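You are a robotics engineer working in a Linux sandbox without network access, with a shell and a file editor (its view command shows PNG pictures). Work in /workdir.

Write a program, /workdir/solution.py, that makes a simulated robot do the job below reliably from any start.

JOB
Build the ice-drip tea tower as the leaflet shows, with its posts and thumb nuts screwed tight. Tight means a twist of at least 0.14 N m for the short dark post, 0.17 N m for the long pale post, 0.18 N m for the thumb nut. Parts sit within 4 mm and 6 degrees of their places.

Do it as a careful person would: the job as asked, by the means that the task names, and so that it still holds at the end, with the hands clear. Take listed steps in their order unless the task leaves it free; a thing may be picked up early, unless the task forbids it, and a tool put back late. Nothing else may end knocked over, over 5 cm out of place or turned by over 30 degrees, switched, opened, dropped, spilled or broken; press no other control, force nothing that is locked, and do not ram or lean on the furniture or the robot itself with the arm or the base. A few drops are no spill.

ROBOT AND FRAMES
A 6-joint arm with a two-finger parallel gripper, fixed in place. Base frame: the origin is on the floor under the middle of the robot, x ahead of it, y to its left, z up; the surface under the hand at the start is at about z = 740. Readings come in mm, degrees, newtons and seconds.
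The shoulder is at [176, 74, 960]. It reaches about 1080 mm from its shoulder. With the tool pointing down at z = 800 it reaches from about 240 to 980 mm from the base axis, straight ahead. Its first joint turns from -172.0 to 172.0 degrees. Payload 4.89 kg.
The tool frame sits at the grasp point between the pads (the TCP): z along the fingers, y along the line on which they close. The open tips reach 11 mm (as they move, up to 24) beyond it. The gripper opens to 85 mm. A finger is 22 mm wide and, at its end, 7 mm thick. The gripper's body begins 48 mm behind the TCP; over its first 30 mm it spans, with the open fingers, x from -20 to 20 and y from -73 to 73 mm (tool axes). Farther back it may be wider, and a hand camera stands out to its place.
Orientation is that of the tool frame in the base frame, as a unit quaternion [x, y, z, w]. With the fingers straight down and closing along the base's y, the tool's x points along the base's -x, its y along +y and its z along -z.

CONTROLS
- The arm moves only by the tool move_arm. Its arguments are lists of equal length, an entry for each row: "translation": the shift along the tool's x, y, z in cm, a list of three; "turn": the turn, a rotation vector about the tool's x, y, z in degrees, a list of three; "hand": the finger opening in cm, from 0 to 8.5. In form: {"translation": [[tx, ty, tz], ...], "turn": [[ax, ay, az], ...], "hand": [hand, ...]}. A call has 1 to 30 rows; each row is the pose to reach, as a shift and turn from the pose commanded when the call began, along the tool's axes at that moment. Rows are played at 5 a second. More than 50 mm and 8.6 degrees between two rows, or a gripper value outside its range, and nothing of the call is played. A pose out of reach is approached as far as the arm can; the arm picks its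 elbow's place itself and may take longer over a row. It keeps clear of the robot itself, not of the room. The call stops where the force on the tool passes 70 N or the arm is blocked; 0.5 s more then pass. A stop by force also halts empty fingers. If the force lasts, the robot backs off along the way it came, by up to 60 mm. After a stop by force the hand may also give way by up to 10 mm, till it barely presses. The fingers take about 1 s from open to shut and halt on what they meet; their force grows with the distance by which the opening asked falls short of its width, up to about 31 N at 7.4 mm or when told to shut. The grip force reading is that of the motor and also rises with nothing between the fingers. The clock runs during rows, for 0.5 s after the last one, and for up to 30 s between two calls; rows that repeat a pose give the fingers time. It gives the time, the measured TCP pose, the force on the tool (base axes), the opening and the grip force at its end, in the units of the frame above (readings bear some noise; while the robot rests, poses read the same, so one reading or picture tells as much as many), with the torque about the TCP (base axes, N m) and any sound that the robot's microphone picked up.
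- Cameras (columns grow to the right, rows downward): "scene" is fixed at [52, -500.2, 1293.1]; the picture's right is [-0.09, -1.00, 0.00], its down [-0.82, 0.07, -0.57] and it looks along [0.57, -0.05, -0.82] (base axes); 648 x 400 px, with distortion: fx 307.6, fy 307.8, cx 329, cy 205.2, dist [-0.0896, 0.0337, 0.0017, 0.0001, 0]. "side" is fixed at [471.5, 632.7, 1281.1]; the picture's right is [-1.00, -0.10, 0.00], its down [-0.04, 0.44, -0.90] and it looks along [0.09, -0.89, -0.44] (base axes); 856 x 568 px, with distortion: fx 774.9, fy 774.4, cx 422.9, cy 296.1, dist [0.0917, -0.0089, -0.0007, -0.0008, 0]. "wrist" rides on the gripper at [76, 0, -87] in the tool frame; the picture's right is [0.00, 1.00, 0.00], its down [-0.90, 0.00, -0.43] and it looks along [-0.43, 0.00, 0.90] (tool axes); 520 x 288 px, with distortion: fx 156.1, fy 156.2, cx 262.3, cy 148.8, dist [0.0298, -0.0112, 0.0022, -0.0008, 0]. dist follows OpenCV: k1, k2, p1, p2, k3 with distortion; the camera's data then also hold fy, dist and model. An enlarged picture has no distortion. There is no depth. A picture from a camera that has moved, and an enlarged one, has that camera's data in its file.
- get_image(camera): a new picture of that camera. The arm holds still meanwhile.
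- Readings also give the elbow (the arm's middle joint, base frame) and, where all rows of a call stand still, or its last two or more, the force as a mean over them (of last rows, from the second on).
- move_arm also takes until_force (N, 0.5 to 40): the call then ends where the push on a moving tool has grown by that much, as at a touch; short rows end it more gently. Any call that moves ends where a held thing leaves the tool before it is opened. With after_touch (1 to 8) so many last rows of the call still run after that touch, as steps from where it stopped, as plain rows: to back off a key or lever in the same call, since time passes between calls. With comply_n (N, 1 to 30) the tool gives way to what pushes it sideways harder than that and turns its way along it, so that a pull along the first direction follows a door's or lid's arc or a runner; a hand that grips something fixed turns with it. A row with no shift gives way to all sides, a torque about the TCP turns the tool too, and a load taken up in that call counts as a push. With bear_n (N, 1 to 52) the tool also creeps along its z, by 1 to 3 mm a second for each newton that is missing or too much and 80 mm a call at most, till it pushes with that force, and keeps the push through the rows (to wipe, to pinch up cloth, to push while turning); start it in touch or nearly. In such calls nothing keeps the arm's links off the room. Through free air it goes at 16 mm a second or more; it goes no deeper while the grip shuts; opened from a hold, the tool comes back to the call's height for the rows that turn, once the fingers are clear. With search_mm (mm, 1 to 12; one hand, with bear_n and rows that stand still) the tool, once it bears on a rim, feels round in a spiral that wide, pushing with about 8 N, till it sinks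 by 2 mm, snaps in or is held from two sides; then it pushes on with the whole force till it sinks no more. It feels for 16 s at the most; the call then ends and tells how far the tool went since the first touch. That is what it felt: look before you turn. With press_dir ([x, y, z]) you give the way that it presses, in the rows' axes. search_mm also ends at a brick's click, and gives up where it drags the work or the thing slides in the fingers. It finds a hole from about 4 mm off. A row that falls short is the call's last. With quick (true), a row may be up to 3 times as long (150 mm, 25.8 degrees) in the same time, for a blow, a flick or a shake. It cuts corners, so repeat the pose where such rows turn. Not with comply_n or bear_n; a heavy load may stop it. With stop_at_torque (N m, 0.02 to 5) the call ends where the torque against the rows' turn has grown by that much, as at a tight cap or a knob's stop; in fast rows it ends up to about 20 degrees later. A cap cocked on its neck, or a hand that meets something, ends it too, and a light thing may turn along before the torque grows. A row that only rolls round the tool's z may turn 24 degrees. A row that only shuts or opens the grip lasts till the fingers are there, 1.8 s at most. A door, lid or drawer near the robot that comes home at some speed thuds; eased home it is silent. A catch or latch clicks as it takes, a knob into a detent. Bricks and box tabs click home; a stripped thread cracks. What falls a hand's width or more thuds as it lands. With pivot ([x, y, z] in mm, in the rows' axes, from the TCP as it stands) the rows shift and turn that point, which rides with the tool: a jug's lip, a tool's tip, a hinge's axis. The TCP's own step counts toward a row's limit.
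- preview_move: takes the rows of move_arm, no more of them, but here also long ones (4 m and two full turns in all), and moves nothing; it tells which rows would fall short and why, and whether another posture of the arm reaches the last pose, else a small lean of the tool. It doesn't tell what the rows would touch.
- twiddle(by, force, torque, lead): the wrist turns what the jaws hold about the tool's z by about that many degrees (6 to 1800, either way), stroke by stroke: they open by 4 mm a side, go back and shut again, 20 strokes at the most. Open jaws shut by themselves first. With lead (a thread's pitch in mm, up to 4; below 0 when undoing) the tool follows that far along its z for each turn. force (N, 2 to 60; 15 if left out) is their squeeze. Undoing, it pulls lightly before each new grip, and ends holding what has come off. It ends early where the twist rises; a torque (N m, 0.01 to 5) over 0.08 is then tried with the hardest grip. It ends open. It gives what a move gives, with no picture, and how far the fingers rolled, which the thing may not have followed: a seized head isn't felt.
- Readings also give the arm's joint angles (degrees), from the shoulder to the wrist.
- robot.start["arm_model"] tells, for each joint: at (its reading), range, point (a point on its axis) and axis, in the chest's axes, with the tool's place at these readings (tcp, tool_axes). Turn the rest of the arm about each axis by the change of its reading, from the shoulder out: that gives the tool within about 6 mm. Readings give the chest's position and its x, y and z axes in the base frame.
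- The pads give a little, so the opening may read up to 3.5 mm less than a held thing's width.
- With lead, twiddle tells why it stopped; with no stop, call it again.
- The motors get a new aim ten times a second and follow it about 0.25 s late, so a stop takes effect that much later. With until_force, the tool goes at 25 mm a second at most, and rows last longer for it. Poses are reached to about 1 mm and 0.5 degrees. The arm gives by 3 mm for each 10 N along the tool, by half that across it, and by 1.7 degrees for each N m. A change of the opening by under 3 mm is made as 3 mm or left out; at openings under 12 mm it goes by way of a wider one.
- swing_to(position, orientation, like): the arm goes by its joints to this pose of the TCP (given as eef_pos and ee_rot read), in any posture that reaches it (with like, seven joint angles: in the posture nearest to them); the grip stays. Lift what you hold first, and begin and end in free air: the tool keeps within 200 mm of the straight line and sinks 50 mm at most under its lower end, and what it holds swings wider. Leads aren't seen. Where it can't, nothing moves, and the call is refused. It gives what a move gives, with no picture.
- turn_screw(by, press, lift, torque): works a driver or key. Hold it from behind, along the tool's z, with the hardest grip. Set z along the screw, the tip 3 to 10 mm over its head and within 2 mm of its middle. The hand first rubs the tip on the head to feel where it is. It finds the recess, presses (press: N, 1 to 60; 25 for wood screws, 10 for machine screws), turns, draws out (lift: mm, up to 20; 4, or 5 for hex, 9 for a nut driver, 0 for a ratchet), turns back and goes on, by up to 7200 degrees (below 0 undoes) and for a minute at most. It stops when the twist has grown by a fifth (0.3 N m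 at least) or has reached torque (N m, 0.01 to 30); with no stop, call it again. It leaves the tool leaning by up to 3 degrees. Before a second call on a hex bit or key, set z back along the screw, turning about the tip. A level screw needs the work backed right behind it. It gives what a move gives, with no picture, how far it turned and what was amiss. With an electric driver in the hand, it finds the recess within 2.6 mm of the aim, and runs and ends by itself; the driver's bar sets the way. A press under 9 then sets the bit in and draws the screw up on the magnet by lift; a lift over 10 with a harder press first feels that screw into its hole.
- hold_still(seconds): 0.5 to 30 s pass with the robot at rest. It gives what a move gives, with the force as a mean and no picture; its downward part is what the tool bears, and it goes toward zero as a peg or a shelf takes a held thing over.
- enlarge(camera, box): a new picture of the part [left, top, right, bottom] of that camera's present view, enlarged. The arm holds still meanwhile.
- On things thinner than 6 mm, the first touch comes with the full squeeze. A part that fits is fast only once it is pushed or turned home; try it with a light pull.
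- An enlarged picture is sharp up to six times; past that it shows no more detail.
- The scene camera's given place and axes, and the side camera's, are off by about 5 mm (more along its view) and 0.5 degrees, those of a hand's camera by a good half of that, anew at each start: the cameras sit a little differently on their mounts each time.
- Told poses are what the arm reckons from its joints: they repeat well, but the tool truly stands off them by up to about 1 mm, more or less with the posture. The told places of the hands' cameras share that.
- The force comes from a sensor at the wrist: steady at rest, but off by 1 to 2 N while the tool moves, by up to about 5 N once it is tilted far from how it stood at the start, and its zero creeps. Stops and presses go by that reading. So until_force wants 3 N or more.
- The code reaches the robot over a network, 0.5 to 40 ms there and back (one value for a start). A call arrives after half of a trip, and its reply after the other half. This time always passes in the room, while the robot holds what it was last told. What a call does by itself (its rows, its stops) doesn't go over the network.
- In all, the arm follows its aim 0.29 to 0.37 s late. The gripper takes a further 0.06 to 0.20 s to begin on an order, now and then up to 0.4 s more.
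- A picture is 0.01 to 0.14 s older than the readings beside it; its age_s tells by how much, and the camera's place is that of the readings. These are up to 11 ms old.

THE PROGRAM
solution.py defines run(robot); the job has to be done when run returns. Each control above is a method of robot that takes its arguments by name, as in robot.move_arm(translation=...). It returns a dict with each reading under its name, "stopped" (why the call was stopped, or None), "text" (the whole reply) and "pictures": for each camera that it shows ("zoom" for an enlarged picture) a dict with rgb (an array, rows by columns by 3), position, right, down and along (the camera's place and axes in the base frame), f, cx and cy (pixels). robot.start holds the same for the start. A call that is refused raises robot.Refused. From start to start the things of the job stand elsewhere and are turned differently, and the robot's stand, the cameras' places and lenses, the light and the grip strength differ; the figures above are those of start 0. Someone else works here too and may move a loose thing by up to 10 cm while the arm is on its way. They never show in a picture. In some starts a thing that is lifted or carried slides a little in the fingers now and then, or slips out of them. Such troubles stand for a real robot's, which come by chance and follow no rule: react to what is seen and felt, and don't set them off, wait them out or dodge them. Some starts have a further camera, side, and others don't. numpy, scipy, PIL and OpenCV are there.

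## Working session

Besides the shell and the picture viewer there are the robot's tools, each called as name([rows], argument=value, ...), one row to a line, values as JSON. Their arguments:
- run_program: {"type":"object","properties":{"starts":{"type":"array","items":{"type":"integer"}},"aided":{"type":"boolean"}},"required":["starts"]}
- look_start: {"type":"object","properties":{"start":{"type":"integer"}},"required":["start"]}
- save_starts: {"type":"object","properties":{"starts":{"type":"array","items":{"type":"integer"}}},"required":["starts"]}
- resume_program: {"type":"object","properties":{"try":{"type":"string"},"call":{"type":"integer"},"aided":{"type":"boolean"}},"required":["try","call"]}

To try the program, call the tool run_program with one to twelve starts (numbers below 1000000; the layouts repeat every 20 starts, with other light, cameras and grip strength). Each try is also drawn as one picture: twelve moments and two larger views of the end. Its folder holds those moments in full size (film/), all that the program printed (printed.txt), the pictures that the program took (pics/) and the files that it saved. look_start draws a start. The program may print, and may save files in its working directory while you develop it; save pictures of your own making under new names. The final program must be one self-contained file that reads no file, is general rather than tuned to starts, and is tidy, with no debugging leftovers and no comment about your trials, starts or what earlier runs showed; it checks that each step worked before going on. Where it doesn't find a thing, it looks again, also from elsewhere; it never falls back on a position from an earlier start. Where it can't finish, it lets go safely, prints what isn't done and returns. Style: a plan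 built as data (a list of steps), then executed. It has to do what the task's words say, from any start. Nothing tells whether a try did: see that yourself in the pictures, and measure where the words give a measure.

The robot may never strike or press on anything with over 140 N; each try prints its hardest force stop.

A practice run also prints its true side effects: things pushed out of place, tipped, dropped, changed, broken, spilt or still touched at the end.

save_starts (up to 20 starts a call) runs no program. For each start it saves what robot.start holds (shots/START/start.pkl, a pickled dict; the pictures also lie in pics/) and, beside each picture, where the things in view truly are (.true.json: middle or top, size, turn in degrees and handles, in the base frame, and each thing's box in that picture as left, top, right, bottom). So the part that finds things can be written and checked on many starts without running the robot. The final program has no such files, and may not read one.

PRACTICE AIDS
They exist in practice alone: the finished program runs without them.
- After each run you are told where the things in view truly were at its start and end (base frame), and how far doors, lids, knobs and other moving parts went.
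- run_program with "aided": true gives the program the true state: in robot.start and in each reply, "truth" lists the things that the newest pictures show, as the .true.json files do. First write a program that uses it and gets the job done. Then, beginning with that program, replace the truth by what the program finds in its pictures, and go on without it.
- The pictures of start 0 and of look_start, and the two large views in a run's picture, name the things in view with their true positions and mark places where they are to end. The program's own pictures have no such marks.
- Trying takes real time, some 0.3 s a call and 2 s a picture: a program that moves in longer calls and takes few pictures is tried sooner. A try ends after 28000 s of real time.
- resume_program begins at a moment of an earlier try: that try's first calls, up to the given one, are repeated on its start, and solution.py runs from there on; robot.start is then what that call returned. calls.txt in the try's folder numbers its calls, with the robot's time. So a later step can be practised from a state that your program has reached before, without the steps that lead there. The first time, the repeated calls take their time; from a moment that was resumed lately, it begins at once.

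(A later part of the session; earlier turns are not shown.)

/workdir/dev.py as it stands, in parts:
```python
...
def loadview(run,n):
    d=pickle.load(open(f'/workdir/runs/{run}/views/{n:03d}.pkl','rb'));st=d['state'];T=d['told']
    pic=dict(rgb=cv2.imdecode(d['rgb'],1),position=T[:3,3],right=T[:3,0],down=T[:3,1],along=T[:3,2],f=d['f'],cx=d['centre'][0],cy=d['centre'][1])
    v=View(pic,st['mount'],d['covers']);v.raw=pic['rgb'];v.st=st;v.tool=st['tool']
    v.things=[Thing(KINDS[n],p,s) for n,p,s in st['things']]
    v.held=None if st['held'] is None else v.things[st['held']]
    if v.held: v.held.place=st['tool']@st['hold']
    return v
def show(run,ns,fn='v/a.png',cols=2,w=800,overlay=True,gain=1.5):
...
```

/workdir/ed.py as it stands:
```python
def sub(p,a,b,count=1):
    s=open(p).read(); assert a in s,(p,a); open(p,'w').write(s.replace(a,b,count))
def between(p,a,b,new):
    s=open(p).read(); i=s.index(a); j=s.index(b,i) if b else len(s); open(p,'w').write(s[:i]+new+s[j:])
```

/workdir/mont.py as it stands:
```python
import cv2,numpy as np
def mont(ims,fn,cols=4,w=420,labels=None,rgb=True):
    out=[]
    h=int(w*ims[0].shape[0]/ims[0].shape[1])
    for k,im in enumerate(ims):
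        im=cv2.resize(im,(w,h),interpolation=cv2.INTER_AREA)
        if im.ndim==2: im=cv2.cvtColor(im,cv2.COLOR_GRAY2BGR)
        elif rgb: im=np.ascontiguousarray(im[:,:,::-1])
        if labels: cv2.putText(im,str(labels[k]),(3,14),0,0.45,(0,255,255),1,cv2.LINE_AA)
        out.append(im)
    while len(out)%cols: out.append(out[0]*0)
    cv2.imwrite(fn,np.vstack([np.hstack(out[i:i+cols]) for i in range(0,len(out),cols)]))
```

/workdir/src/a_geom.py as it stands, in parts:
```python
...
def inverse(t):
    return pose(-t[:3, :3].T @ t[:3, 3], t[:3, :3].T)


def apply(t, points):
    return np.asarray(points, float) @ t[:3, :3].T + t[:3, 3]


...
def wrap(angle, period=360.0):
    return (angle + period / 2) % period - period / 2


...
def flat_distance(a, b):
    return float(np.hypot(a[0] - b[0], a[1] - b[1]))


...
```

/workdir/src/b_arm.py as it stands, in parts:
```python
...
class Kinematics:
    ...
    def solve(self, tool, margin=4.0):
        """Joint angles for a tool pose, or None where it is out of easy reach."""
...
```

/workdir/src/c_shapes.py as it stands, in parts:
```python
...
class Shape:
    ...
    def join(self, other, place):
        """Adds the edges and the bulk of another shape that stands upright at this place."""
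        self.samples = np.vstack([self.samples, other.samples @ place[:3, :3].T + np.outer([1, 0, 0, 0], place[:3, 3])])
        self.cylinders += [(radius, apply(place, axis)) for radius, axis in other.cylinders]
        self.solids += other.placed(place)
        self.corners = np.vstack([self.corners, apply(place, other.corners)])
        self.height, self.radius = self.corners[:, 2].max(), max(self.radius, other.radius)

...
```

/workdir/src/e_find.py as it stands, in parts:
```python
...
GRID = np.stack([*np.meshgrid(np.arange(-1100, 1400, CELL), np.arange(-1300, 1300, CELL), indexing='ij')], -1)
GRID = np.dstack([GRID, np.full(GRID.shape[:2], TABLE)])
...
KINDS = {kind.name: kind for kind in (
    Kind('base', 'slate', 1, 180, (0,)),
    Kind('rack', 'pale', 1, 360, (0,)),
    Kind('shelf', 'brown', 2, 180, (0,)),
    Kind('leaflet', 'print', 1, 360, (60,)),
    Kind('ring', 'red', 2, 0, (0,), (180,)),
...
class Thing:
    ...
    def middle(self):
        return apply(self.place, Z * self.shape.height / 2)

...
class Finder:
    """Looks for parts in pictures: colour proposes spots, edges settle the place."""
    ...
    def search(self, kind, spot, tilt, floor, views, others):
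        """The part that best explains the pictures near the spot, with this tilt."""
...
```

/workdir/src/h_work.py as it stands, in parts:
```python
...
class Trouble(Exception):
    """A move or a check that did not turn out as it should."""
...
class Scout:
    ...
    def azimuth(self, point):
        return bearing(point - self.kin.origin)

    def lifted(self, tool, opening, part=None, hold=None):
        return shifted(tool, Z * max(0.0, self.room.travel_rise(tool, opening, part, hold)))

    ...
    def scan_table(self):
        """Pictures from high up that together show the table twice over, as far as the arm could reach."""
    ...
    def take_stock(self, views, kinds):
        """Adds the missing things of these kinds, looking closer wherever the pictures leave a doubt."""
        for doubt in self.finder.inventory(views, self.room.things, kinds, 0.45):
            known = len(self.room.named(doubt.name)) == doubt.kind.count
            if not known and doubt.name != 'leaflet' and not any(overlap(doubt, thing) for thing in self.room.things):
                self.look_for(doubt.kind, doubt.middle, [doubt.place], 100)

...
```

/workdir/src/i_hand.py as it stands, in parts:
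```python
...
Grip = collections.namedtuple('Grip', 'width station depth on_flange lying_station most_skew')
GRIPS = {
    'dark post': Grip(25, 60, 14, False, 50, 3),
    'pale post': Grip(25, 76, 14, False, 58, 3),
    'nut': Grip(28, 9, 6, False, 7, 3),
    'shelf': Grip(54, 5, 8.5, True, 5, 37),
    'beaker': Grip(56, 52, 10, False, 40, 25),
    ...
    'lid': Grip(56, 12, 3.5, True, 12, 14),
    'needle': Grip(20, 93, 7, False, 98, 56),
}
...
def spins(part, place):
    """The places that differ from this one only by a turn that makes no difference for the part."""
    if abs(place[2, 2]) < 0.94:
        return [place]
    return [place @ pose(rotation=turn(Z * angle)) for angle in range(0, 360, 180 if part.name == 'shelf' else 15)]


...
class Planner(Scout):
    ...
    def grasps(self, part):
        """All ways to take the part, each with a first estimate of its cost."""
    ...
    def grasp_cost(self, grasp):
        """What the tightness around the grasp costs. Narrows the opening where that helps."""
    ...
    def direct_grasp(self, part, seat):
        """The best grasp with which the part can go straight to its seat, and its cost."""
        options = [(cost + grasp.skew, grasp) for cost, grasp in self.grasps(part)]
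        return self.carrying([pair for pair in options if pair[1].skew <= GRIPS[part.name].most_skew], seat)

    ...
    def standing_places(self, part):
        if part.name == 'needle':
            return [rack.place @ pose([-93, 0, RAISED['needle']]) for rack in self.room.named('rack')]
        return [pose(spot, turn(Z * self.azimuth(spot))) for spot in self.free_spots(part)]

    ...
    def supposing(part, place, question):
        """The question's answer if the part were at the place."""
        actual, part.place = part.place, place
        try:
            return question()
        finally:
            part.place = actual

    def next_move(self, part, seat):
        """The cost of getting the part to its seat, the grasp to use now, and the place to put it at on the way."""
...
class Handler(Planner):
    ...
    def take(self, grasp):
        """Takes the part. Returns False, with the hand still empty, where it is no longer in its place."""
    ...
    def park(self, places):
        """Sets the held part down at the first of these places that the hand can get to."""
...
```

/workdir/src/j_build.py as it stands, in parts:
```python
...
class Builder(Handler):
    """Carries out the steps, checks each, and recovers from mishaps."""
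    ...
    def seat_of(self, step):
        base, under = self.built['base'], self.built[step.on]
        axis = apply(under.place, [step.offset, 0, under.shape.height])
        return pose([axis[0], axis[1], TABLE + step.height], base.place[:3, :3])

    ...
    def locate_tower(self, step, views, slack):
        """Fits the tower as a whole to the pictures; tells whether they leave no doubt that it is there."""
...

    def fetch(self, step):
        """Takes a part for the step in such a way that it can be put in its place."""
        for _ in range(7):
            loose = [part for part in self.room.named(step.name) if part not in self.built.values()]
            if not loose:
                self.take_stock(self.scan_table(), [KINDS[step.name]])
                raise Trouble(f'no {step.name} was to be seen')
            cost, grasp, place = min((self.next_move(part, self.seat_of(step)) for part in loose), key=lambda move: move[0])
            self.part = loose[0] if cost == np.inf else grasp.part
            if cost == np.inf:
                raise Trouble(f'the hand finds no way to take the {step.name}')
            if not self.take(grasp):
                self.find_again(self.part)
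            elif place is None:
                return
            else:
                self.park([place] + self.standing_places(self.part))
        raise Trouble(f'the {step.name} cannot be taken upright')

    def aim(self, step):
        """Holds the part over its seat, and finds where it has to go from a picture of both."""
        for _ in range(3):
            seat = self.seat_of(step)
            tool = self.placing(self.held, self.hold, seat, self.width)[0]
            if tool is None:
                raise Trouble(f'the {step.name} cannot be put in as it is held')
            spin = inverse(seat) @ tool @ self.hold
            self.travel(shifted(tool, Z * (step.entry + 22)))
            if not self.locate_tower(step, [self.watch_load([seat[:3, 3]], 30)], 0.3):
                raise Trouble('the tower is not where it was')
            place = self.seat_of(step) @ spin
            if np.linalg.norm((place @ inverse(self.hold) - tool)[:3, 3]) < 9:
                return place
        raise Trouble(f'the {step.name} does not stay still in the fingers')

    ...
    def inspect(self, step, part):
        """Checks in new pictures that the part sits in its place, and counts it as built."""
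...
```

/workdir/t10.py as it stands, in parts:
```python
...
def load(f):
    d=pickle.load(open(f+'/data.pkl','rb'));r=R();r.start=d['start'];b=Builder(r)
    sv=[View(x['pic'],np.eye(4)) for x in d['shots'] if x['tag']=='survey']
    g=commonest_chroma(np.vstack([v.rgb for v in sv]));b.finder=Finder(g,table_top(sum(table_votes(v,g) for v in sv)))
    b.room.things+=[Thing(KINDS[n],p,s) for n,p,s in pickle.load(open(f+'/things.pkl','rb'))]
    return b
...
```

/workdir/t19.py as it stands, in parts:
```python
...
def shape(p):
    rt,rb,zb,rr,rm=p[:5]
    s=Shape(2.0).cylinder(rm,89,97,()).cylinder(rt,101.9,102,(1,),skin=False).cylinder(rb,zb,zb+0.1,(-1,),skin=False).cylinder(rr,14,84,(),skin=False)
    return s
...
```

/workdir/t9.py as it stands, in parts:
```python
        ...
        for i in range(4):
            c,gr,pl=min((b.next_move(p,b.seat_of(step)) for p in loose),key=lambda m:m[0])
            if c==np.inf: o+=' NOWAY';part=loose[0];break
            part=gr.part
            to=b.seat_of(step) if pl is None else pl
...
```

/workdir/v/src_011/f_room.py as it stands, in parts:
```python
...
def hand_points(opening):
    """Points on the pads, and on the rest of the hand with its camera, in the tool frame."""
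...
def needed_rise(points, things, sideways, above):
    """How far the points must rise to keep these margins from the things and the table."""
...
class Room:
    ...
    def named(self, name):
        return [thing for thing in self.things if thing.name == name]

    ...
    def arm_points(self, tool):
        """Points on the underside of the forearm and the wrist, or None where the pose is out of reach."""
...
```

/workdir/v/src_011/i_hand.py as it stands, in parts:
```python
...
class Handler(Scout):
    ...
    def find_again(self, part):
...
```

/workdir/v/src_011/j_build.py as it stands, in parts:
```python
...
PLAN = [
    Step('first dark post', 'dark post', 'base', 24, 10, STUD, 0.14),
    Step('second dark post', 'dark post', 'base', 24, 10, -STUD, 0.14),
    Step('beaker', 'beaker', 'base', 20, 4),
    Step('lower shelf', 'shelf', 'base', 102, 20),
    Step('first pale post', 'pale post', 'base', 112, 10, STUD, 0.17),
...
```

```bash
cd /workdir && ls runs/006_start23 runs/006_start28; (OMP_NUM_THREADS=1 python3 t9.py runs/006_start3[0125] > v/p1.txt 2>&1 &  OMP_NUM_THREADS=1 python3 t9.py runs/006_start3[679] > v/p2.txt 2>&1; wait); cat v/p1.txt v/p2.txt; python3 - <<'E'
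from t10 import *
b=load('runs/005_start12')
for t in b.room.things: print(t.name,t.middle.round(),round(t.tilt),round(flat_distance(t.middle,b.kin.origin)))
def why(b,g):
    if b.kin.solve(g.tool) is None: return 'ik'
    pads,body=(apply(g.tool,p) for p in hand_points(round(g.width+12)))
    o=[]
    for t in b.room.things:
        if t is g.part:
            if needed_rise(body,[t],2,2)>0:o.append('self')
        else:
            if needed_rise(body,[t],2.5,6)>0:o.append('b:'+t.name)
            if needed_rise(pads,[t],2.5,.5)>0:o.append('p:'+t.name)
            if needed_rise(b.room.arm_points(g.tool),[t],12.5,10.5)>0:o.append('a:'+t.name)
    if len(o)>10:o=['table']
    if b.kin.solve(b.lifted(g.tool,g.width+12,g.part,g.hold)) is None:o.append('liftik')
    return ','.join(o) or 'OK'
for n in ('shelf','needle'):
    for p in b.room.named(n):
        r=[(round(wrap(g.yaw-b.azimuth(p.middle))),g.lean,g.along,why(b,g)) for c,g in b.grasps(p) if c<np.inf and g.skew<=GRIPS[n].most_skew]
        print(n,p.middle,len(r),r[:30])
E
```

```text
runs/006_start23:
calls.txt
data.pkl
film
film.png
log.txt
pics
printed.txt
solution.py
things.pkl

runs/006_start28:
calls.txt
film
film.png
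log.txt
pics
printed.txt
solution.py
start30 5 dark p P36,54/0/0 | dark p P-36,54/12/0 | shelf D-12,12/0/0 | ring D-12,12/0/0 | lid D12,12/0/0
start31 10 dark p L0,90/0/0 P36,54/0/0 | dark p L0,90,a-12/12/0 P36,54/0/0 | shelf D-12,12/0/0 | nut D0,0/12/0
start32 32 dark p P-36,54/0/0 | dark p P-36,54,a-12/12/10 | shelf NOWAY | ice fu L-12,102,a-12/0/0 D36,54/0/0 | needle NOWAY
start35 10 dark p P-36,54/0/0 | dark p L-12,102/0/0 P36,54/0/0 | leaf f D-24,33,a12/12/30 | plate D12,12/0/0 | nut P-12,12/0/0 | ice fu D12,12/0/0
start36 16 dark p P36,54/0/0 | dark p P24,66/0/0 | ring D0,0/0/10 | shelf D-12,12/0/0 | nut D0,0/12/0 | ice fu L12,102/0/0 D36,54/0/0
start37 17 dark p P24,66/0/10 | dark p L-24,114,a12/0/0 P36,54/0/0 | ring D0,0/0/10 | leaf f L0,90/0/0 P36,54/0/0 | shelf D-12,12/0/0
start39 13 dark p P-36,54/0/0 | dark p P36,54/0/0 | ring D0,0/0/10 | nut P-12,12/0/0
base [ 637. -357.  756.] 0 679
rack [ 593. -654.  756.] 0 844
shelf [ 893. -181.  757.] 0 853
shelf [ 970. -227.  757.] 0 938
ring [ 242. -621.  749.] 0 647
ring [ 468. -294.  749.] 0 502
plate [ 455. -413.  748.] 0 572
dark post [ 704. -222.  752.] 90 681
dark post [ 637. -138.  752.] 90 594
lid [ 293. -508.  748.] 0 560
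pale post [710. -40. 796.] 0 651
pale post [762. -88. 796.] 0 707
nut [808. -61. 748.] 0 751
nut [ 255. -447.  748.] 0 488
beaker [ 494. -512.  773.] 0 671
basket [ 363. -599.  758.] 0 671
leaf funnel [ 750. -556.  776.] 0 886
needle [ 551. -740.  796.] 0 888
leaflet [1090. -338.  870.] 60 1084
ice funnel [ 693. -699.  768.] 90 943
shelf [ 893.29 -180.74  757.  ] 62 [(71, 0, 0, 'OK'), (71, 0, 20, 'OK'), (71, 0, -20, 'OK'), (71, 0, 44, 'OK'), (71, 0, -44, 'OK'), (71, 12, 0, 'OK'), (71, 12, 20, 'OK'), (71, 12, -20, 'OK'), (71, 12, 44, 'OK'), (71, 12, -44, 'OK'), (71, -12, 0, 'OK'), (71, -12, 20, 'OK'), (71, -12, -20, 'OK'), (71, -12, 44, 'OK'), (71, -12, -44, 'OK'), (71, 24, 0, 'OK'), (71, 24, 20, 'OK'), (71, 24, -20, 'OK'), (71, 24, 44, 'OK'), (71, 24, -44, 'OK'), (71, -24, 0, 'OK'), (71, -24, 20, 'liftik'), (71, -24, -20, 'OK'), (71, -24, -44, 'OK'), (71, 36, 0, 'OK'), (71, 36, 20, 'OK'), (71, 36, -20, 'OK'), (71, 36, 44, 'OK'), (71, 36, -44, 'OK'), (71, -36, -20, 'liftik')]
shelf [ 969.84 -227.35  757.  ] 20 [(73, 12, -44, 'liftik'), (73, 24, 0, 'liftik'), (73, 24, 20, 'liftik'), (73, 24, -20, 'liftik'), (73, 24, -44, 'liftik'), (73, 36, 0, 'OK'), (73, 36, 20, 'OK'), (73, 36, -20, 'OK'), (73, 36, 44, 'liftik'), (73, 36, -44, 'OK'), (-107, -12, -44, 'liftik'), (-107, -24, 0, 'liftik'), (-107, -24, 20, 'liftik'), (-107, -24, -20, 'liftik'), (-107, -24, -44, 'liftik'), (-107, -36, 0, 'OK'), (-107, -36, 20, 'OK'), (-107, -36, -20, 'OK'), (-107, -36, 44, 'liftik'), (-107, -36, -44, 'OK')]
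needle [ 550.83 -739.55  796.  ] 142 [(0, 0, 0, 'liftik'), (0, 12, 0, 'OK'), (0, 24, 0, 'OK'), (0, 36, 0, 'OK'), (0, 45, 0, 'OK'), (0, 54, 0, 'OK'), (15, 0, 0, 'liftik'), (15, 12, 0, 'OK'), (15, 24, 0, 'OK'), (15, 36, 0, 'OK'), (15, 45, 0, 'OK'), (15, 54, 0, 'OK'), (30, 0, 0, 'liftik'), (30, 12, 0, 'OK'), (30, 24, 0, 'OK'), (30, 36, 0, 'OK'), (30, 45, 0, 'OK'), (30, 54, 0, 'OK'), (45, 0, 0, 'liftik'), (45, 12, 0, 'OK'), (45, 24, 0, 'OK'), (45, 36, 0, 'OK'), (45, 45, 0, 'OK'), (45, 54, 0, 'OK'), (60, 0, 0, 'liftik'), (60, 12, 0, 'OK'), (60, 24, 0, 'OK'), (60, 36, 0, 'OK'), (60, 45, 0, 'OK'), (60, 54, 0, 'OK')]
```

```bash
cd /workdir && cat > t21.py <<'E'
from t10 import *
def why(b,tool,op,part,hold,carried):
    if b.kin.solve(tool) is None: return 'ik'
    pads,body=(apply(tool,p) for p in hand_points(round(op)))
    o=[]
    for t in b.room.things:
        if t is part:
            if not carried and needed_rise(body,[t],2,2)>0:o.append('self')
        else:
            if needed_rise(body,[t],2.5,6)>0:o.append('b:'+t.name)
            if needed_rise(pads,[t],2.5,.5)>0:o.append('p:'+t.name)
            if needed_rise(b.room.arm_points(tool),[t],12.5,10.5)>0:o.append('a:'+t.name)
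    if len(o)>10:o=['table']
    if b.kin.solve(b.lifted(tool,op,part,hold),1.0) is None:o.append('liftik')
    return ','.join(o) or 'OK'
if __name__=='__main__':
  b=load('runs/005_start12');b.built['base']=b.room.named('base')[0]
  for step in PLAN:
    loose=[p for p in b.room.named(step.name) if p not in b.built.values()]
    p=min(loose,key=lambda t:flat_distance(t.middle,b.kin.origin))
    if step.label in('upper shelf','needle'):
        for c,g in sorted(b.grasps(p),key=lambda x:x[0]):
            if b.grasp_cost(g)<np.inf:
                print(step.label,g.lean,g.along,collections.Counter(why(b,s@inverse(g.hold),g.width+12,p,g.hold,True) for s in spins(p,b.seat_of(step))))
                for pl in b.standing_places(p)[:3]: print('   ',pl[:3,3],collections.Counter(why(b,s@inverse(g.hold),g.width+12,p,g.hold,True) for s in spins(p,pl)),b.supposing(p,pl,lambda:b.direct_grasp(p,b.seat_of(step))[1]))
                break
    p.place=b.seat_of(step);b.built[step.label]=p
E
python3 t21.py
```

```text
needle 12 0 Counter({'p:lid': 23, 'ik': 1})
    [ 551.13 -737.4   745.  ] Counter({'OK': 11, 'ik': 10, 'liftik': 3}) inf
```

```bash
cd /workdir && python3 - <<'E'
from ed import *
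sub('src/i_hand.py',"Grip(20, 93, 7, False, 98, 56)","Grip(20, 93, 7, True, 98, 56)")
between('src/j_build.py','    def fetch(','    def aim(','''    def choose(self, step):
        """Picks the step's part, the farthest while the tower is still low. Returns a grasp and a place on the way."""
        loose = [part for part in self.room.named(step.name) if part not in self.built.values()]
        if not loose:
            self.take_stock(self.scan_table(), [KINDS[step.name]])
            loose = [part for part in self.room.named(step.name) if part not in self.built.values()]
        loose.sort(key=lambda part: (part is not self.part, -flat_distance(part.middle, self.kin.origin)))
        for self.part in loose:
            _, grasp, place = self.next_move(self.part, self.seat_of(step))
            if grasp is not None:
                return grasp, place
        raise Trouble(f'the hand finds no way to take a {step.name}' if loose else f'no {step.name} is to be seen')

    def fetch(self, step):
        """Takes a part for the step in such a way that it can be put in its place."""
        for _ in range(7):
            grasp, place = self.choose(step)
            if not self.take(grasp):
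                self.find_again(self.part)
            elif place is None:
                return
            else:
                self.park([place] + self.standing_places(self.part))
        raise Trouble(f'the {step.name} cannot be taken upright')

''')
sub('t9.py',"""            c,gr,pl=min((b.next_move(p,b.seat_of(step)) for p in loose),key=lambda m:m[0])
            if c==np.inf: o+=' NOWAY';part=loose[0];break
""","""            try: gr,pl=b.choose(step)
            except Trouble: o+=' NOWAY';part=loose[0];break
""")
sub('t9.py',"        o=''\n","        o='';b.part=None\n")
E
cat > t22.py <<'E'
# offline test of locate_tower / inspect / watch_load on recorded views
from dev import *
import re
from multiprocessing import Pool
class R: pass
def builder(run,v):
    r=R();r.start=pickle.load(open(f'runs/{run}/start.pkl','rb'));b=Builder(r)
    b.room.things+=v.things;b.built={k:v.things[i] for k,i in v.st['built'].items()}
    b.finder=Finder(v.st['grey'],np.ones(GRID.shape[:2],bool));b.arm.tool=v.tool;return b
def jobs(run):
    out=[]
    for l in open(f'runs/{run}/log.txt'):
        if m:=re.search(r'> put (.*)',l): step=m[1].strip()
        if m:=re.search(r'tower \((.*?)\)',l): out.append((run,step,[int(x) for x in re.findall(r'\d+',m[1])]))
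    return out
def tru(v,name,p):
    c=[t for t in v.st['truth'] if t['name'].endswith(name) and np.linalg.norm(t['centre']-p)<25]
    return (c[0]['centre']-p).round(1) if c else None
def one(a):
    run,label,ns=a;step=[s for s in PLAN if s.label==label][0]
    vs=[loadview(run,n) for n in ns];v=vs[-1];b=builder(run,v);base=b.built['base'];p0=base.place.copy()
    sup=[];_s=support
    def spy(*a): r=_s(*a);sup.append(r);return r
    globals()['support']=spy;t0=time.process_time()
    if len(ns)==1:
        ok=b.locate_tower(step,vs,0.3);txt=''
    else:
        part=b.built.pop(label);b.tower_views=lambda s:vs;b.close_views=lambda *a:vs
        try: b.inspect(step,part);ok=True
        except Trouble as e: ok=str(e)
        txt=f'part {max(s[0] for s in sup[2:-3]):.2f} free {max(s[0] for s in sup[-3:]):.2f} true {tru(v,part.name,part.middle)}'
    globals()['support']=_s
    return f"{run[4:]} {label:16s} {ns} {ok} {sup[0][0]:.2f}/{sup[0][1]} {sup[min(1,len(sup)-1)][0]:.2f} moved{(base.place-p0)[:2,3].round(1)} true{tru(v,'base',base.middle)} {txt} {time.process_time()-t0:.1f}s"
if __name__=='__main__':
    J=[j for r in sys.argv[1:] for j in jobs(r)]
    with Pool(2) as P:
        for t in P.map(one,J): print(t)
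E
OMP_NUM_THREADS=1 python3 t22.py 011_start26 011_start21 | sed -e 's/  */ /g'
```

```text
multiprocessing.pool.RemoteTraceback: 
"""
Traceback (most recent call last):
  File "/workdir/t22.py", line 33, in one
    return f"{run[4:]} {label:16s} {ns} {ok} {sup[0][0]:.2f}/{sup[0][1]} {sup[min(1,len(sup)-1)][0]:.2f} moved{(base.place-p0)[:2,3].round(1)} true{tru(v,'base',base.middle)} {txt} {time.process_time()-t0:.1f}s"
                                              ~~~^^^
IndexError: list index out of range
"""

The above exception was the direct cause of the following exception:

Traceback (most recent call last):
  File "/workdir/t22.py", line 37, in <module>
    for t in P.map(one,J): print(t)
             ~~~~~^^^^^^^
IndexError: list index out of range
```

```bash
cd /workdir && sed -i -e "s/globals()\['support'\]/dev.support/g" -e 's/^import re/import re,dev/' t22.py && OMP_NUM_THREADS=1 python3 t22.py 011_start26 011_start21 | sed -e 's/  */ /g' -e 's/start//'
```

```text
26 first dark post [27] True 0.92/77 0.92 moved[ 0.3 -0.3] true[ 0.3 -0.5 0.5] 0.1s
26 first dark post [30, 31] True 0.40/338 0.88 moved[-4. -2.4] true[ 0.3 -0.1 0.5] part 0.75 free 0.76 true [ 0.3 -1. 0.5] 0.3s
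26 second dark post [41] True 0.88/34 0.88 moved[0. 0.] true[ 0.4 -0.3 0.5] 0.0s
26 second dark post [44, 45] True 0.72/576 0.72 moved[ 0.6 -1.5] true[ 0.1 -0.5 0.5] part 0.69 free 0.69 true [-0.3 -0.9 0.5] 0.3s
26 beaker [50] True 0.65/106 0.67 moved[-0.4 -0.5] true[ 0.5 -0.1 0.5] 0.1s
26 beaker [52, 53] True 0.58/763 0.58 moved[0.5 0.3] true[ 0.1 -0.5 0.5] part 0.74 free 0.74 true [-0.5 -0.8 0. ] 0.3s
26 lower shelf [58] True 0.00/0 0.00 moved[0. 0.] true[ 0.3 -0.6 0.5] 0.0s
26 lower shelf [60, 61] True 0.71/266 0.71 moved[ 0.2 -0.1] true[ 0.1 -0.6 0.5] part 0.82 free 0.84 true [0.2 0.2 0. ] 0.3s
26 first pale post [66] True 0.74/151 0.71 moved[-0.4 0.1] true[ 0.5 -0.7 0.5] 0.1s
26 first pale post [69, 70] True 0.76/674 0.76 moved[0.4 0.1] true[ 0.1 -0.8 0.5] part 0.80 free 0.80 true None 0.4s
26 second pale post [75] True 0.82/51 0.61 moved[-0. 0.] true[ 0. -0.8 0.5] 0.1s
26 second pale post [78, 79] True 0.77/917 0.77 moved[ 0.8 -0. ] true[ 0.3 -0.8 0.5] part 0.70 free 0.70 true [ 0.3 -1.4 0.5] 0.4s
26 lower ring [84] True 0.70/244 0.70 moved[-0. -0.2] true[ 0.4 -0.5 0.5] 0.1s
26 lower ring [86, 87] True 0.75/1123 0.75 moved[0.1 0.2] true[ 0.3 -0.7 0.5] part 0.95 free 0.95 true [0.4 0.2 0. ] 0.4s
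26 leaf funnel [92] True 0.86/141 0.86 moved[-0.2 -0.2] true[ 0.6 -0.6 0.5] 0.1s
26 leaf funnel [94, 95] True 0.73/1097 0.73 moved[0.3 0.3] true[ 0.3 -0.9 0.5] part 0.89 free 0.90 true [0.3 0. 0. ] 0.4s
26 basket [104] True 0.83/230 0.83 moved[-0.2 -0. ] true[ 0.6 -0.9 0.5] 0.2s
26 basket [106, 107] True 0.72/1186 0.72 moved[ 0.2 -0. ] true[ 0.3 -0.8 0.5] part 0.89 free 0.89 true [ 0.2 -0.6 0. ] 0.5s
26 drip plate [112] True 0.84/245 0.84 moved[-0.2 0.2] true[ 0.5 -1.1 0.5] 0.2s
26 drip plate [114, 115] True 0.67/1373 0.67 moved[ 0.2 -0.3] true[ 0.4 -0.8 0.5] part 0.47 free 0.50 true [-3.3 -0.9 0. ] 0.5s
26 upper shelf [120] True 0.00/0 0.00 moved[0. 0.] true[ 0.3 -0.8 0.5] 0.0s
26 upper shelf [122, 123] True 0.70/478 0.70 moved[ 0.1 -0.4] true[ 0.3 -0.5 0.5] part 0.86 free 0.86 true [ 0.2 -0.6 0. ] 0.5s
26 first nut [128] True 0.81/106 0.82 moved[-0.3 -0.2] true[ 0.5 -0.7 0.5] 0.2s
26 first nut [131, 132] True 0.74/859 0.74 moved[0.3 0.6] true[ 0.3 -1.3 0.5] part 0.89 free 0.88 true [ 0. -0.8 -0.5] 0.5s
26 second nut [137] True 0.77/23 0.77 moved[0. 0.] true[ 0.4 -1.4 0.5] 0.1s
26 second nut [140, 141] True 0.25/951 0.78 moved[-5.9 -8.7] true[ 0.5 -1.6 0.5] part 0.84 free 0.85 true None 0.6s
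26 upper ring [146] False 0.31/103 0.15 moved[0. 0.] true[ -5.7 -10.7 0.5] 0.2s
21 first dark post [27] True 0.81/99 0.81 moved[ 0.1 -0.1] true[-0.3 0.2 0.5] 0.1s
21 first dark post [30, 31] True 0.88/321 0.88 moved[-3.4 2.4] true[0.1 0.8 0.5] part 0.72 free 0.72 true [0.1 0.8 0.5] 0.3s
21 second dark post [41] True 0.84/58 0.84 moved[-0.2 -0.1] true[0.3 0.8 0.5] 0.1s
21 second dark post [44, 45] True 0.81/492 0.81 moved[ 0.6 -0.3] true[-0.3 0.2 0.5] part 0.67 free 0.70 true [-0.7 0.7 0.5] 0.3s
21 beaker [50] True 0.87/128 0.87 moved[-0.1 0. ] true[-0.2 0.2 0.5] 0.1s
21 beaker [52, 53] True 0.78/570 0.78 moved[0.1 0.1] true[-0.3 0.1 0.5] part 0.67 free 0.70 true [-0.4 0.7 0. ] 0.3s
21 lower shelf [58] True 0.00/0 0.00 moved[0. 0.] true[-0.3 0. 0.5] 0.0s
21 lower shelf [60, 61] True 0.83/239 0.83 moved[0. 0.] true[-0.3 0. 0.5] part 0.85 free 0.85 true [0. 0. 0.] 0.3s
21 first pale post [66] True 0.73/297 0.73 moved[-0.1 -0.2] true[-0.4 -0.1 0.5] 0.1s
21 first pale post [69, 70] True 0.79/539 0.79 moved[0.4 0.2] true[-0.8 -0.3 0.5] part 0.67 free 0.68 true None 0.4s
21 second pale post [75] True 0.83/68 0.82 moved[ 0.4 -0.3] true[-1.1 -0. 0.5] 0.1s
21 second pale post [78, 79] True 0.71/665 0.71 moved[-0.2 0. ] true[-0.9 -0. 0.5] part 0.65 free 0.64 true [-1.6 0.7 0.5] 0.4s
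21 lower ring [89] True 0.70/180 0.70 moved[-0.1 0.4] true[-0.8 -0.4 0.5] 0.1s
21 lower ring [91, 92] True 0.69/652 0.69 moved[ 0.1 -0.2] true[-0.9 -0.2 0.5] part 0.94 free 0.95 true [-0.4 -0.5 0. ] 0.3s
21 leaf funnel [97] True 0.63/290 0.63 moved[0. 0.1] true[-0.7 0.1 0.5] 0.2s
21 leaf funnel [99, 100] True 0.66/685 0.66 moved[0.2 0.3] true[-0.8 -0.1 0.5] part 0.86 free 0.89 true [-0.6 0.4 0. ] 0.4s
21 basket [105] True 0.77/208 0.77 moved[-0. -0.] true[-0.6 -0.1 0.5] 0.2s
21 basket [107, 108] True 0.66/826 0.66 moved[-0. 0.3] true[-0.6 -0.4 0.5] part 0.87 free 0.91 true [0.4 0.4 0. ] 0.4s
21 drip plate [113] True 0.73/271 0.73 moved[ 0.5 -0.1] true[-1. -0.3 0.5] 0.2s
21 drip plate [115, 116] True 0.69/1047 0.69 moved[-0.2 0.1] true[-0.7 -0.3 0.5] part 0.79 free 0.82 true [ 0.1 -0.1 0. ] 0.5s
21 upper shelf [121] True 0.00/0 0.00 moved[0. 0.] true[-0.7 -0.4 0.5] 0.0s
21 upper shelf [123, 124] True 0.81/152 0.81 moved[-0.4 -0.2] true[-0.3 -0.2 0.5] part 0.90 free 0.90 true [-0.1 -0.1 0. ] 0.5s
21 first nut [129] True 0.69/201 0.70 moved[ 0.3 -0.3] true[-0.9 -0.3 0.5] 0.2s
21 first nut [132, 133] True 0.60/453 0.83 moved[3.6 5.7] true[-0.6 -1. 0.5] part 0.90 free 0.91 true None 0.5s
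21 second nut [138] True 0.76/53 0.80 moved[0. 0.2] true[-0.6 -1.2 0.5] 0.3s
21 second nut [141, 142] True 0.76/533 0.76 moved[-1.8 -0.2] true[-0.9 0. 0.5] part 0.84 free 0.90 true [-1. -0.7 -0.5] 0.5s
21 upper ring [147] True 0.58/290 0.58 moved[ 0.2 -0.6] true[-1.1 0.6 0.5] 0.3s
21 upper ring [149, 150] True 0.75/581 0.75 moved[-0.4 0.7] true[-0.7 -0.1 0.5] part 0.87 free 0.92 true [-0.5 -0.4 0. ] 0.6s
21 ice funnel [155] True 0.63/382 0.63 moved[-0.1 -0.1] true[-0.6 0. 0.5] 0.3s
21 ice funnel [157, 158] True 0.73/558 0.73 moved[-0. -0.] true[-0.7 -0. 0.5] part 0.61 free 0.62 true [-0.6 -0.2 0. ] 0.7s
21 lid [168] True 0.63/418 0.63 moved[ 0.2 -0.2] true[-0.7 -0.2 0.5] 0.4s
21 lid [170, 171] True 0.68/751 0.68 moved[-0.1 -0.1] true[-0.7 0. 0.5] part 0.79 free 0.81 true [-0.6 0.3 -0.5] 0.7s
21 needle [176] True 0.67/388 0.67 moved[ 0. -0.1] true[-0.6 -0.1 0.5] 0.4s
21 needle [178, 179] True 0.66/1003 0.66 moved[0.1 0.1] true[-0.7 -0.2 0.5] part 0.75 free 0.82 true [-1. 0.1 0. ] 0.8s
```

```bash
cd /workdir && grep -A26 '> put drip plate' runs/011_start26/log.txt | tail -17 | cut -c1-220; python3 - <<'E'
from dev import *
for n in (106,112,113,114,115,120,122,140,146):
    v=loadview('011_start26',n)
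    base=[t for t in v.st['truth'] if t['name']=='tower base']
    print(n,[(t['name'][-6:],t['centre'],t['tilt']) for t in v.st['truth'] if base and flat_distance(t['centre'],base[0]['centre'])<20])
show('011_start26',[106,112,113,114,115,122],cols=3,w=620,overlay=False)
E
```

```text
[ 819.2 c302 p111]  < take True 
[ 819.2 c302 p111]  > insert drip plate <grasp plate yaw271 lean0 skew0 open64 along0>
[ 823.1 c304 p112]     track view112 fit-hold [ 0.26  0.08 -0.32] 0.0 change [-0.01  0.    0.04] 0.0 support 0.79 TRUE d[-0.1 -0.6  0.4] tilt0 own tilt0.1
[ 823.1 c304 p112]     tower (view112) base moved [-0.21  0.3 ] 0.03 TRUE d[ 0.6 -1.2  0.5] tilt0
[ 828.0 c306 p112]     . move 20 hand 35.0 {'until_force': 4} stopped in row 13: TOUCH  [ 591.8 -474.8  938.7] F [ 0.3 -0.3  0. ] op 43.6 43.2 
[ 828.0 c307 p113]     track view113 fit-hold [-0.03  0.05 -0.11] -0.1 change [-0.29  0.    0.26] -0.1 support 0.82 TRUE d[-0.4  0.5  0.1] tilt0 own tilt0.0
[ 828.0 c307 p113]  < insert -0.10 
[ 829.2 c308 p113]    . move 1 hand 56.0    [ 591.8 -474.8  938.7] F [ 0.2  0.  -0.2] op 55.9 0.1 
[ 838.3 c314 p115]    tower (view114,view115) base moved [ 0.23 -0.3 ] 0.08 TRUE d[ 0.3 -0.8  0.5] tilt0
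[ 838.3 c314 p115]    member (view114,view115) plate moved [ 1.21 -0.02 -1.95] on base [ -1.12  -0.8  165.95] tilt0.5 TRUE d[-3.9 -0.2  2.1] tilt0
[ 838.3 c314 p115] > put upper shelf
[ 838.3 c314 p115]  > next_move <shelf [ 712.3 -301.5  757. ] tilt0 s0.78> T[ 592.7 -475.2  946. ]
[ 838.3 c314 p115]  < next_move (<grasp shelf yaw43 lean0 skew0 open74 along0>,None) 
[ 838.3 c314 p115]  > take <grasp shelf yaw43 lean0 skew0 open74 along0>
[ 841.2 c316 p116]     confirm view116 True <shelf [ 712.3 -301.9  757. ] tilt0 s0.80> moved [-0.05 -0.34  0.  ] 0.1
[ 842.6 c318 p117]     confirm view117 True <shelf [ 712.3 -302.4  757. ] tilt0 s0.82> moved [-0.01 -0.49  0.  ] -0.1
[ 844.1 c319 p117]     . move 4 hand 74.0 {'until_force': 5}   [ 711.9 -302.1  773.3] F [ 0.1 -0.1 -0.3] op 74.0 0.0 
106 [('r base', [593.0, -476.0, 757.0], 0), ('beaker', [592.0, -476.0, 791.0], 0), (' shelf', [593.0, -475.0, 847.0], 0), ('t ring', [593.0, -475.0, 852.0], 0), ('funnel', [593.0, -475.0, 871.0], 0), ('basket', [593.0, -476.0, 897.0], 0)]
112 [('r base', [593.0, -476.0, 757.0], 0), ('beaker', [592.0, -476.0, 791.0], 0), (' shelf', [593.0, -475.0, 847.0], 0), ('t ring', [593.0, -475.0, 852.0], 0), ('funnel', [593.0, -475.0, 871.0], 0), ('basket', [593.0, -476.0, 897.0], 0), (' plate', [592.0, -476.0, 945.0], 0)]
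113 [('r base', [593.0, -476.0, 757.0], 0), ('beaker', [592.0, -476.0, 791.0], 0), (' shelf', [593.0, -475.0, 847.0], 0), ('t ring', [593.0, -475.0, 852.0], 0), ('funnel', [593.0, -475.0, 871.0], 0), ('basket', [593.0, -476.0, 897.0], 0), (' plate', [592.0, -475.0, 916.0], 0)]
114 [('r base', [593.0, -476.0, 757.0], 0), ('beaker', [592.0, -476.0, 791.0], 0), (' shelf', [593.0, -475.0, 847.0], 0), ('t ring', [592.0, -476.0, 852.0], 0), ('funnel', [592.0, -476.0, 871.0], 0), ('basket', [590.0, -476.0, 897.0], 0), (' plate', [590.0, -476.0, 916.0], 0)]
115 [('r base', [593.0, -476.0, 757.0], 0), ('beaker', [592.0, -476.0, 791.0], 0), (' shelf', [593.0, -475.0, 847.0], 0), ('t ring', [592.0, -476.0, 852.0], 0), ('funnel', [592.0, -476.0, 871.0], 0), ('basket', [590.0, -476.0, 897.0], 0), (' plate', [590.0, -476.0, 916.0], 0)]
120 [('r base', [593.0, -476.0, 757.0], 0), ('beaker', [592.0, -476.0, 791.0], 0), (' shelf', [593.0, -475.0, 992.0], 0), (' shelf', [593.0, -475.0, 847.0], 0), ('t ring', [592.0, -476.0, 852.0], 0), ('funnel', [592.0, -476.0, 871.0], 0), ('basket', [590.0, -476.0, 897.0], 0), (' plate', [590.0, -476.0, 916.0], 0)]
122 [('r base', [593.0, -476.0, 757.0], 0), ('beaker', [592.0, -476.0, 791.0], 0), (' shelf', [593.0, -476.0, 951.0], 0), (' shelf', [593.0, -475.0, 847.0], 0), ('t ring', [592.0, -476.0, 852.0], 0), ('funnel', [592.0, -476.0, 871.0], 0), ('basket', [590.0, -476.0, 897.0], 0), (' plate', [590.0, -476.0, 916.0], 0)]
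140 [('r base', [587.0, -485.0, 757.0], 0), ('beaker', [586.0, -484.0, 791.0], 0), (' shelf', [587.0, -484.0, 951.0], 0), (' shelf', [587.0, -484.0, 847.0], 0), ('t ring', [586.0, -484.0, 852.0], 0), ('funnel', [586.0, -484.0, 871.0], 0), ('basket', [584.0, -485.0, 897.0], 0), (' plate', [584.0, -485.0, 916.0], 0)]
146 [('r base', [587.0, -485.0, 757.0], 0), ('beaker', [586.0, -484.0, 791.0], 0), (' shelf', [587.0, -484.0, 951.0], 0), ('t ring', [594.0, -475.0, 987.0], 0), (' shelf', [587.0, -484.0, 847.0], 0), ('t ring', [586.0, -484.0, 852.0], 0), ('funnel', [586.0, -484.0, 871.0], 0), ('basket', [584.0, -485.0, 897.0], 0), (' plate', [584.0, -485.0, 916.0], 0)]
```

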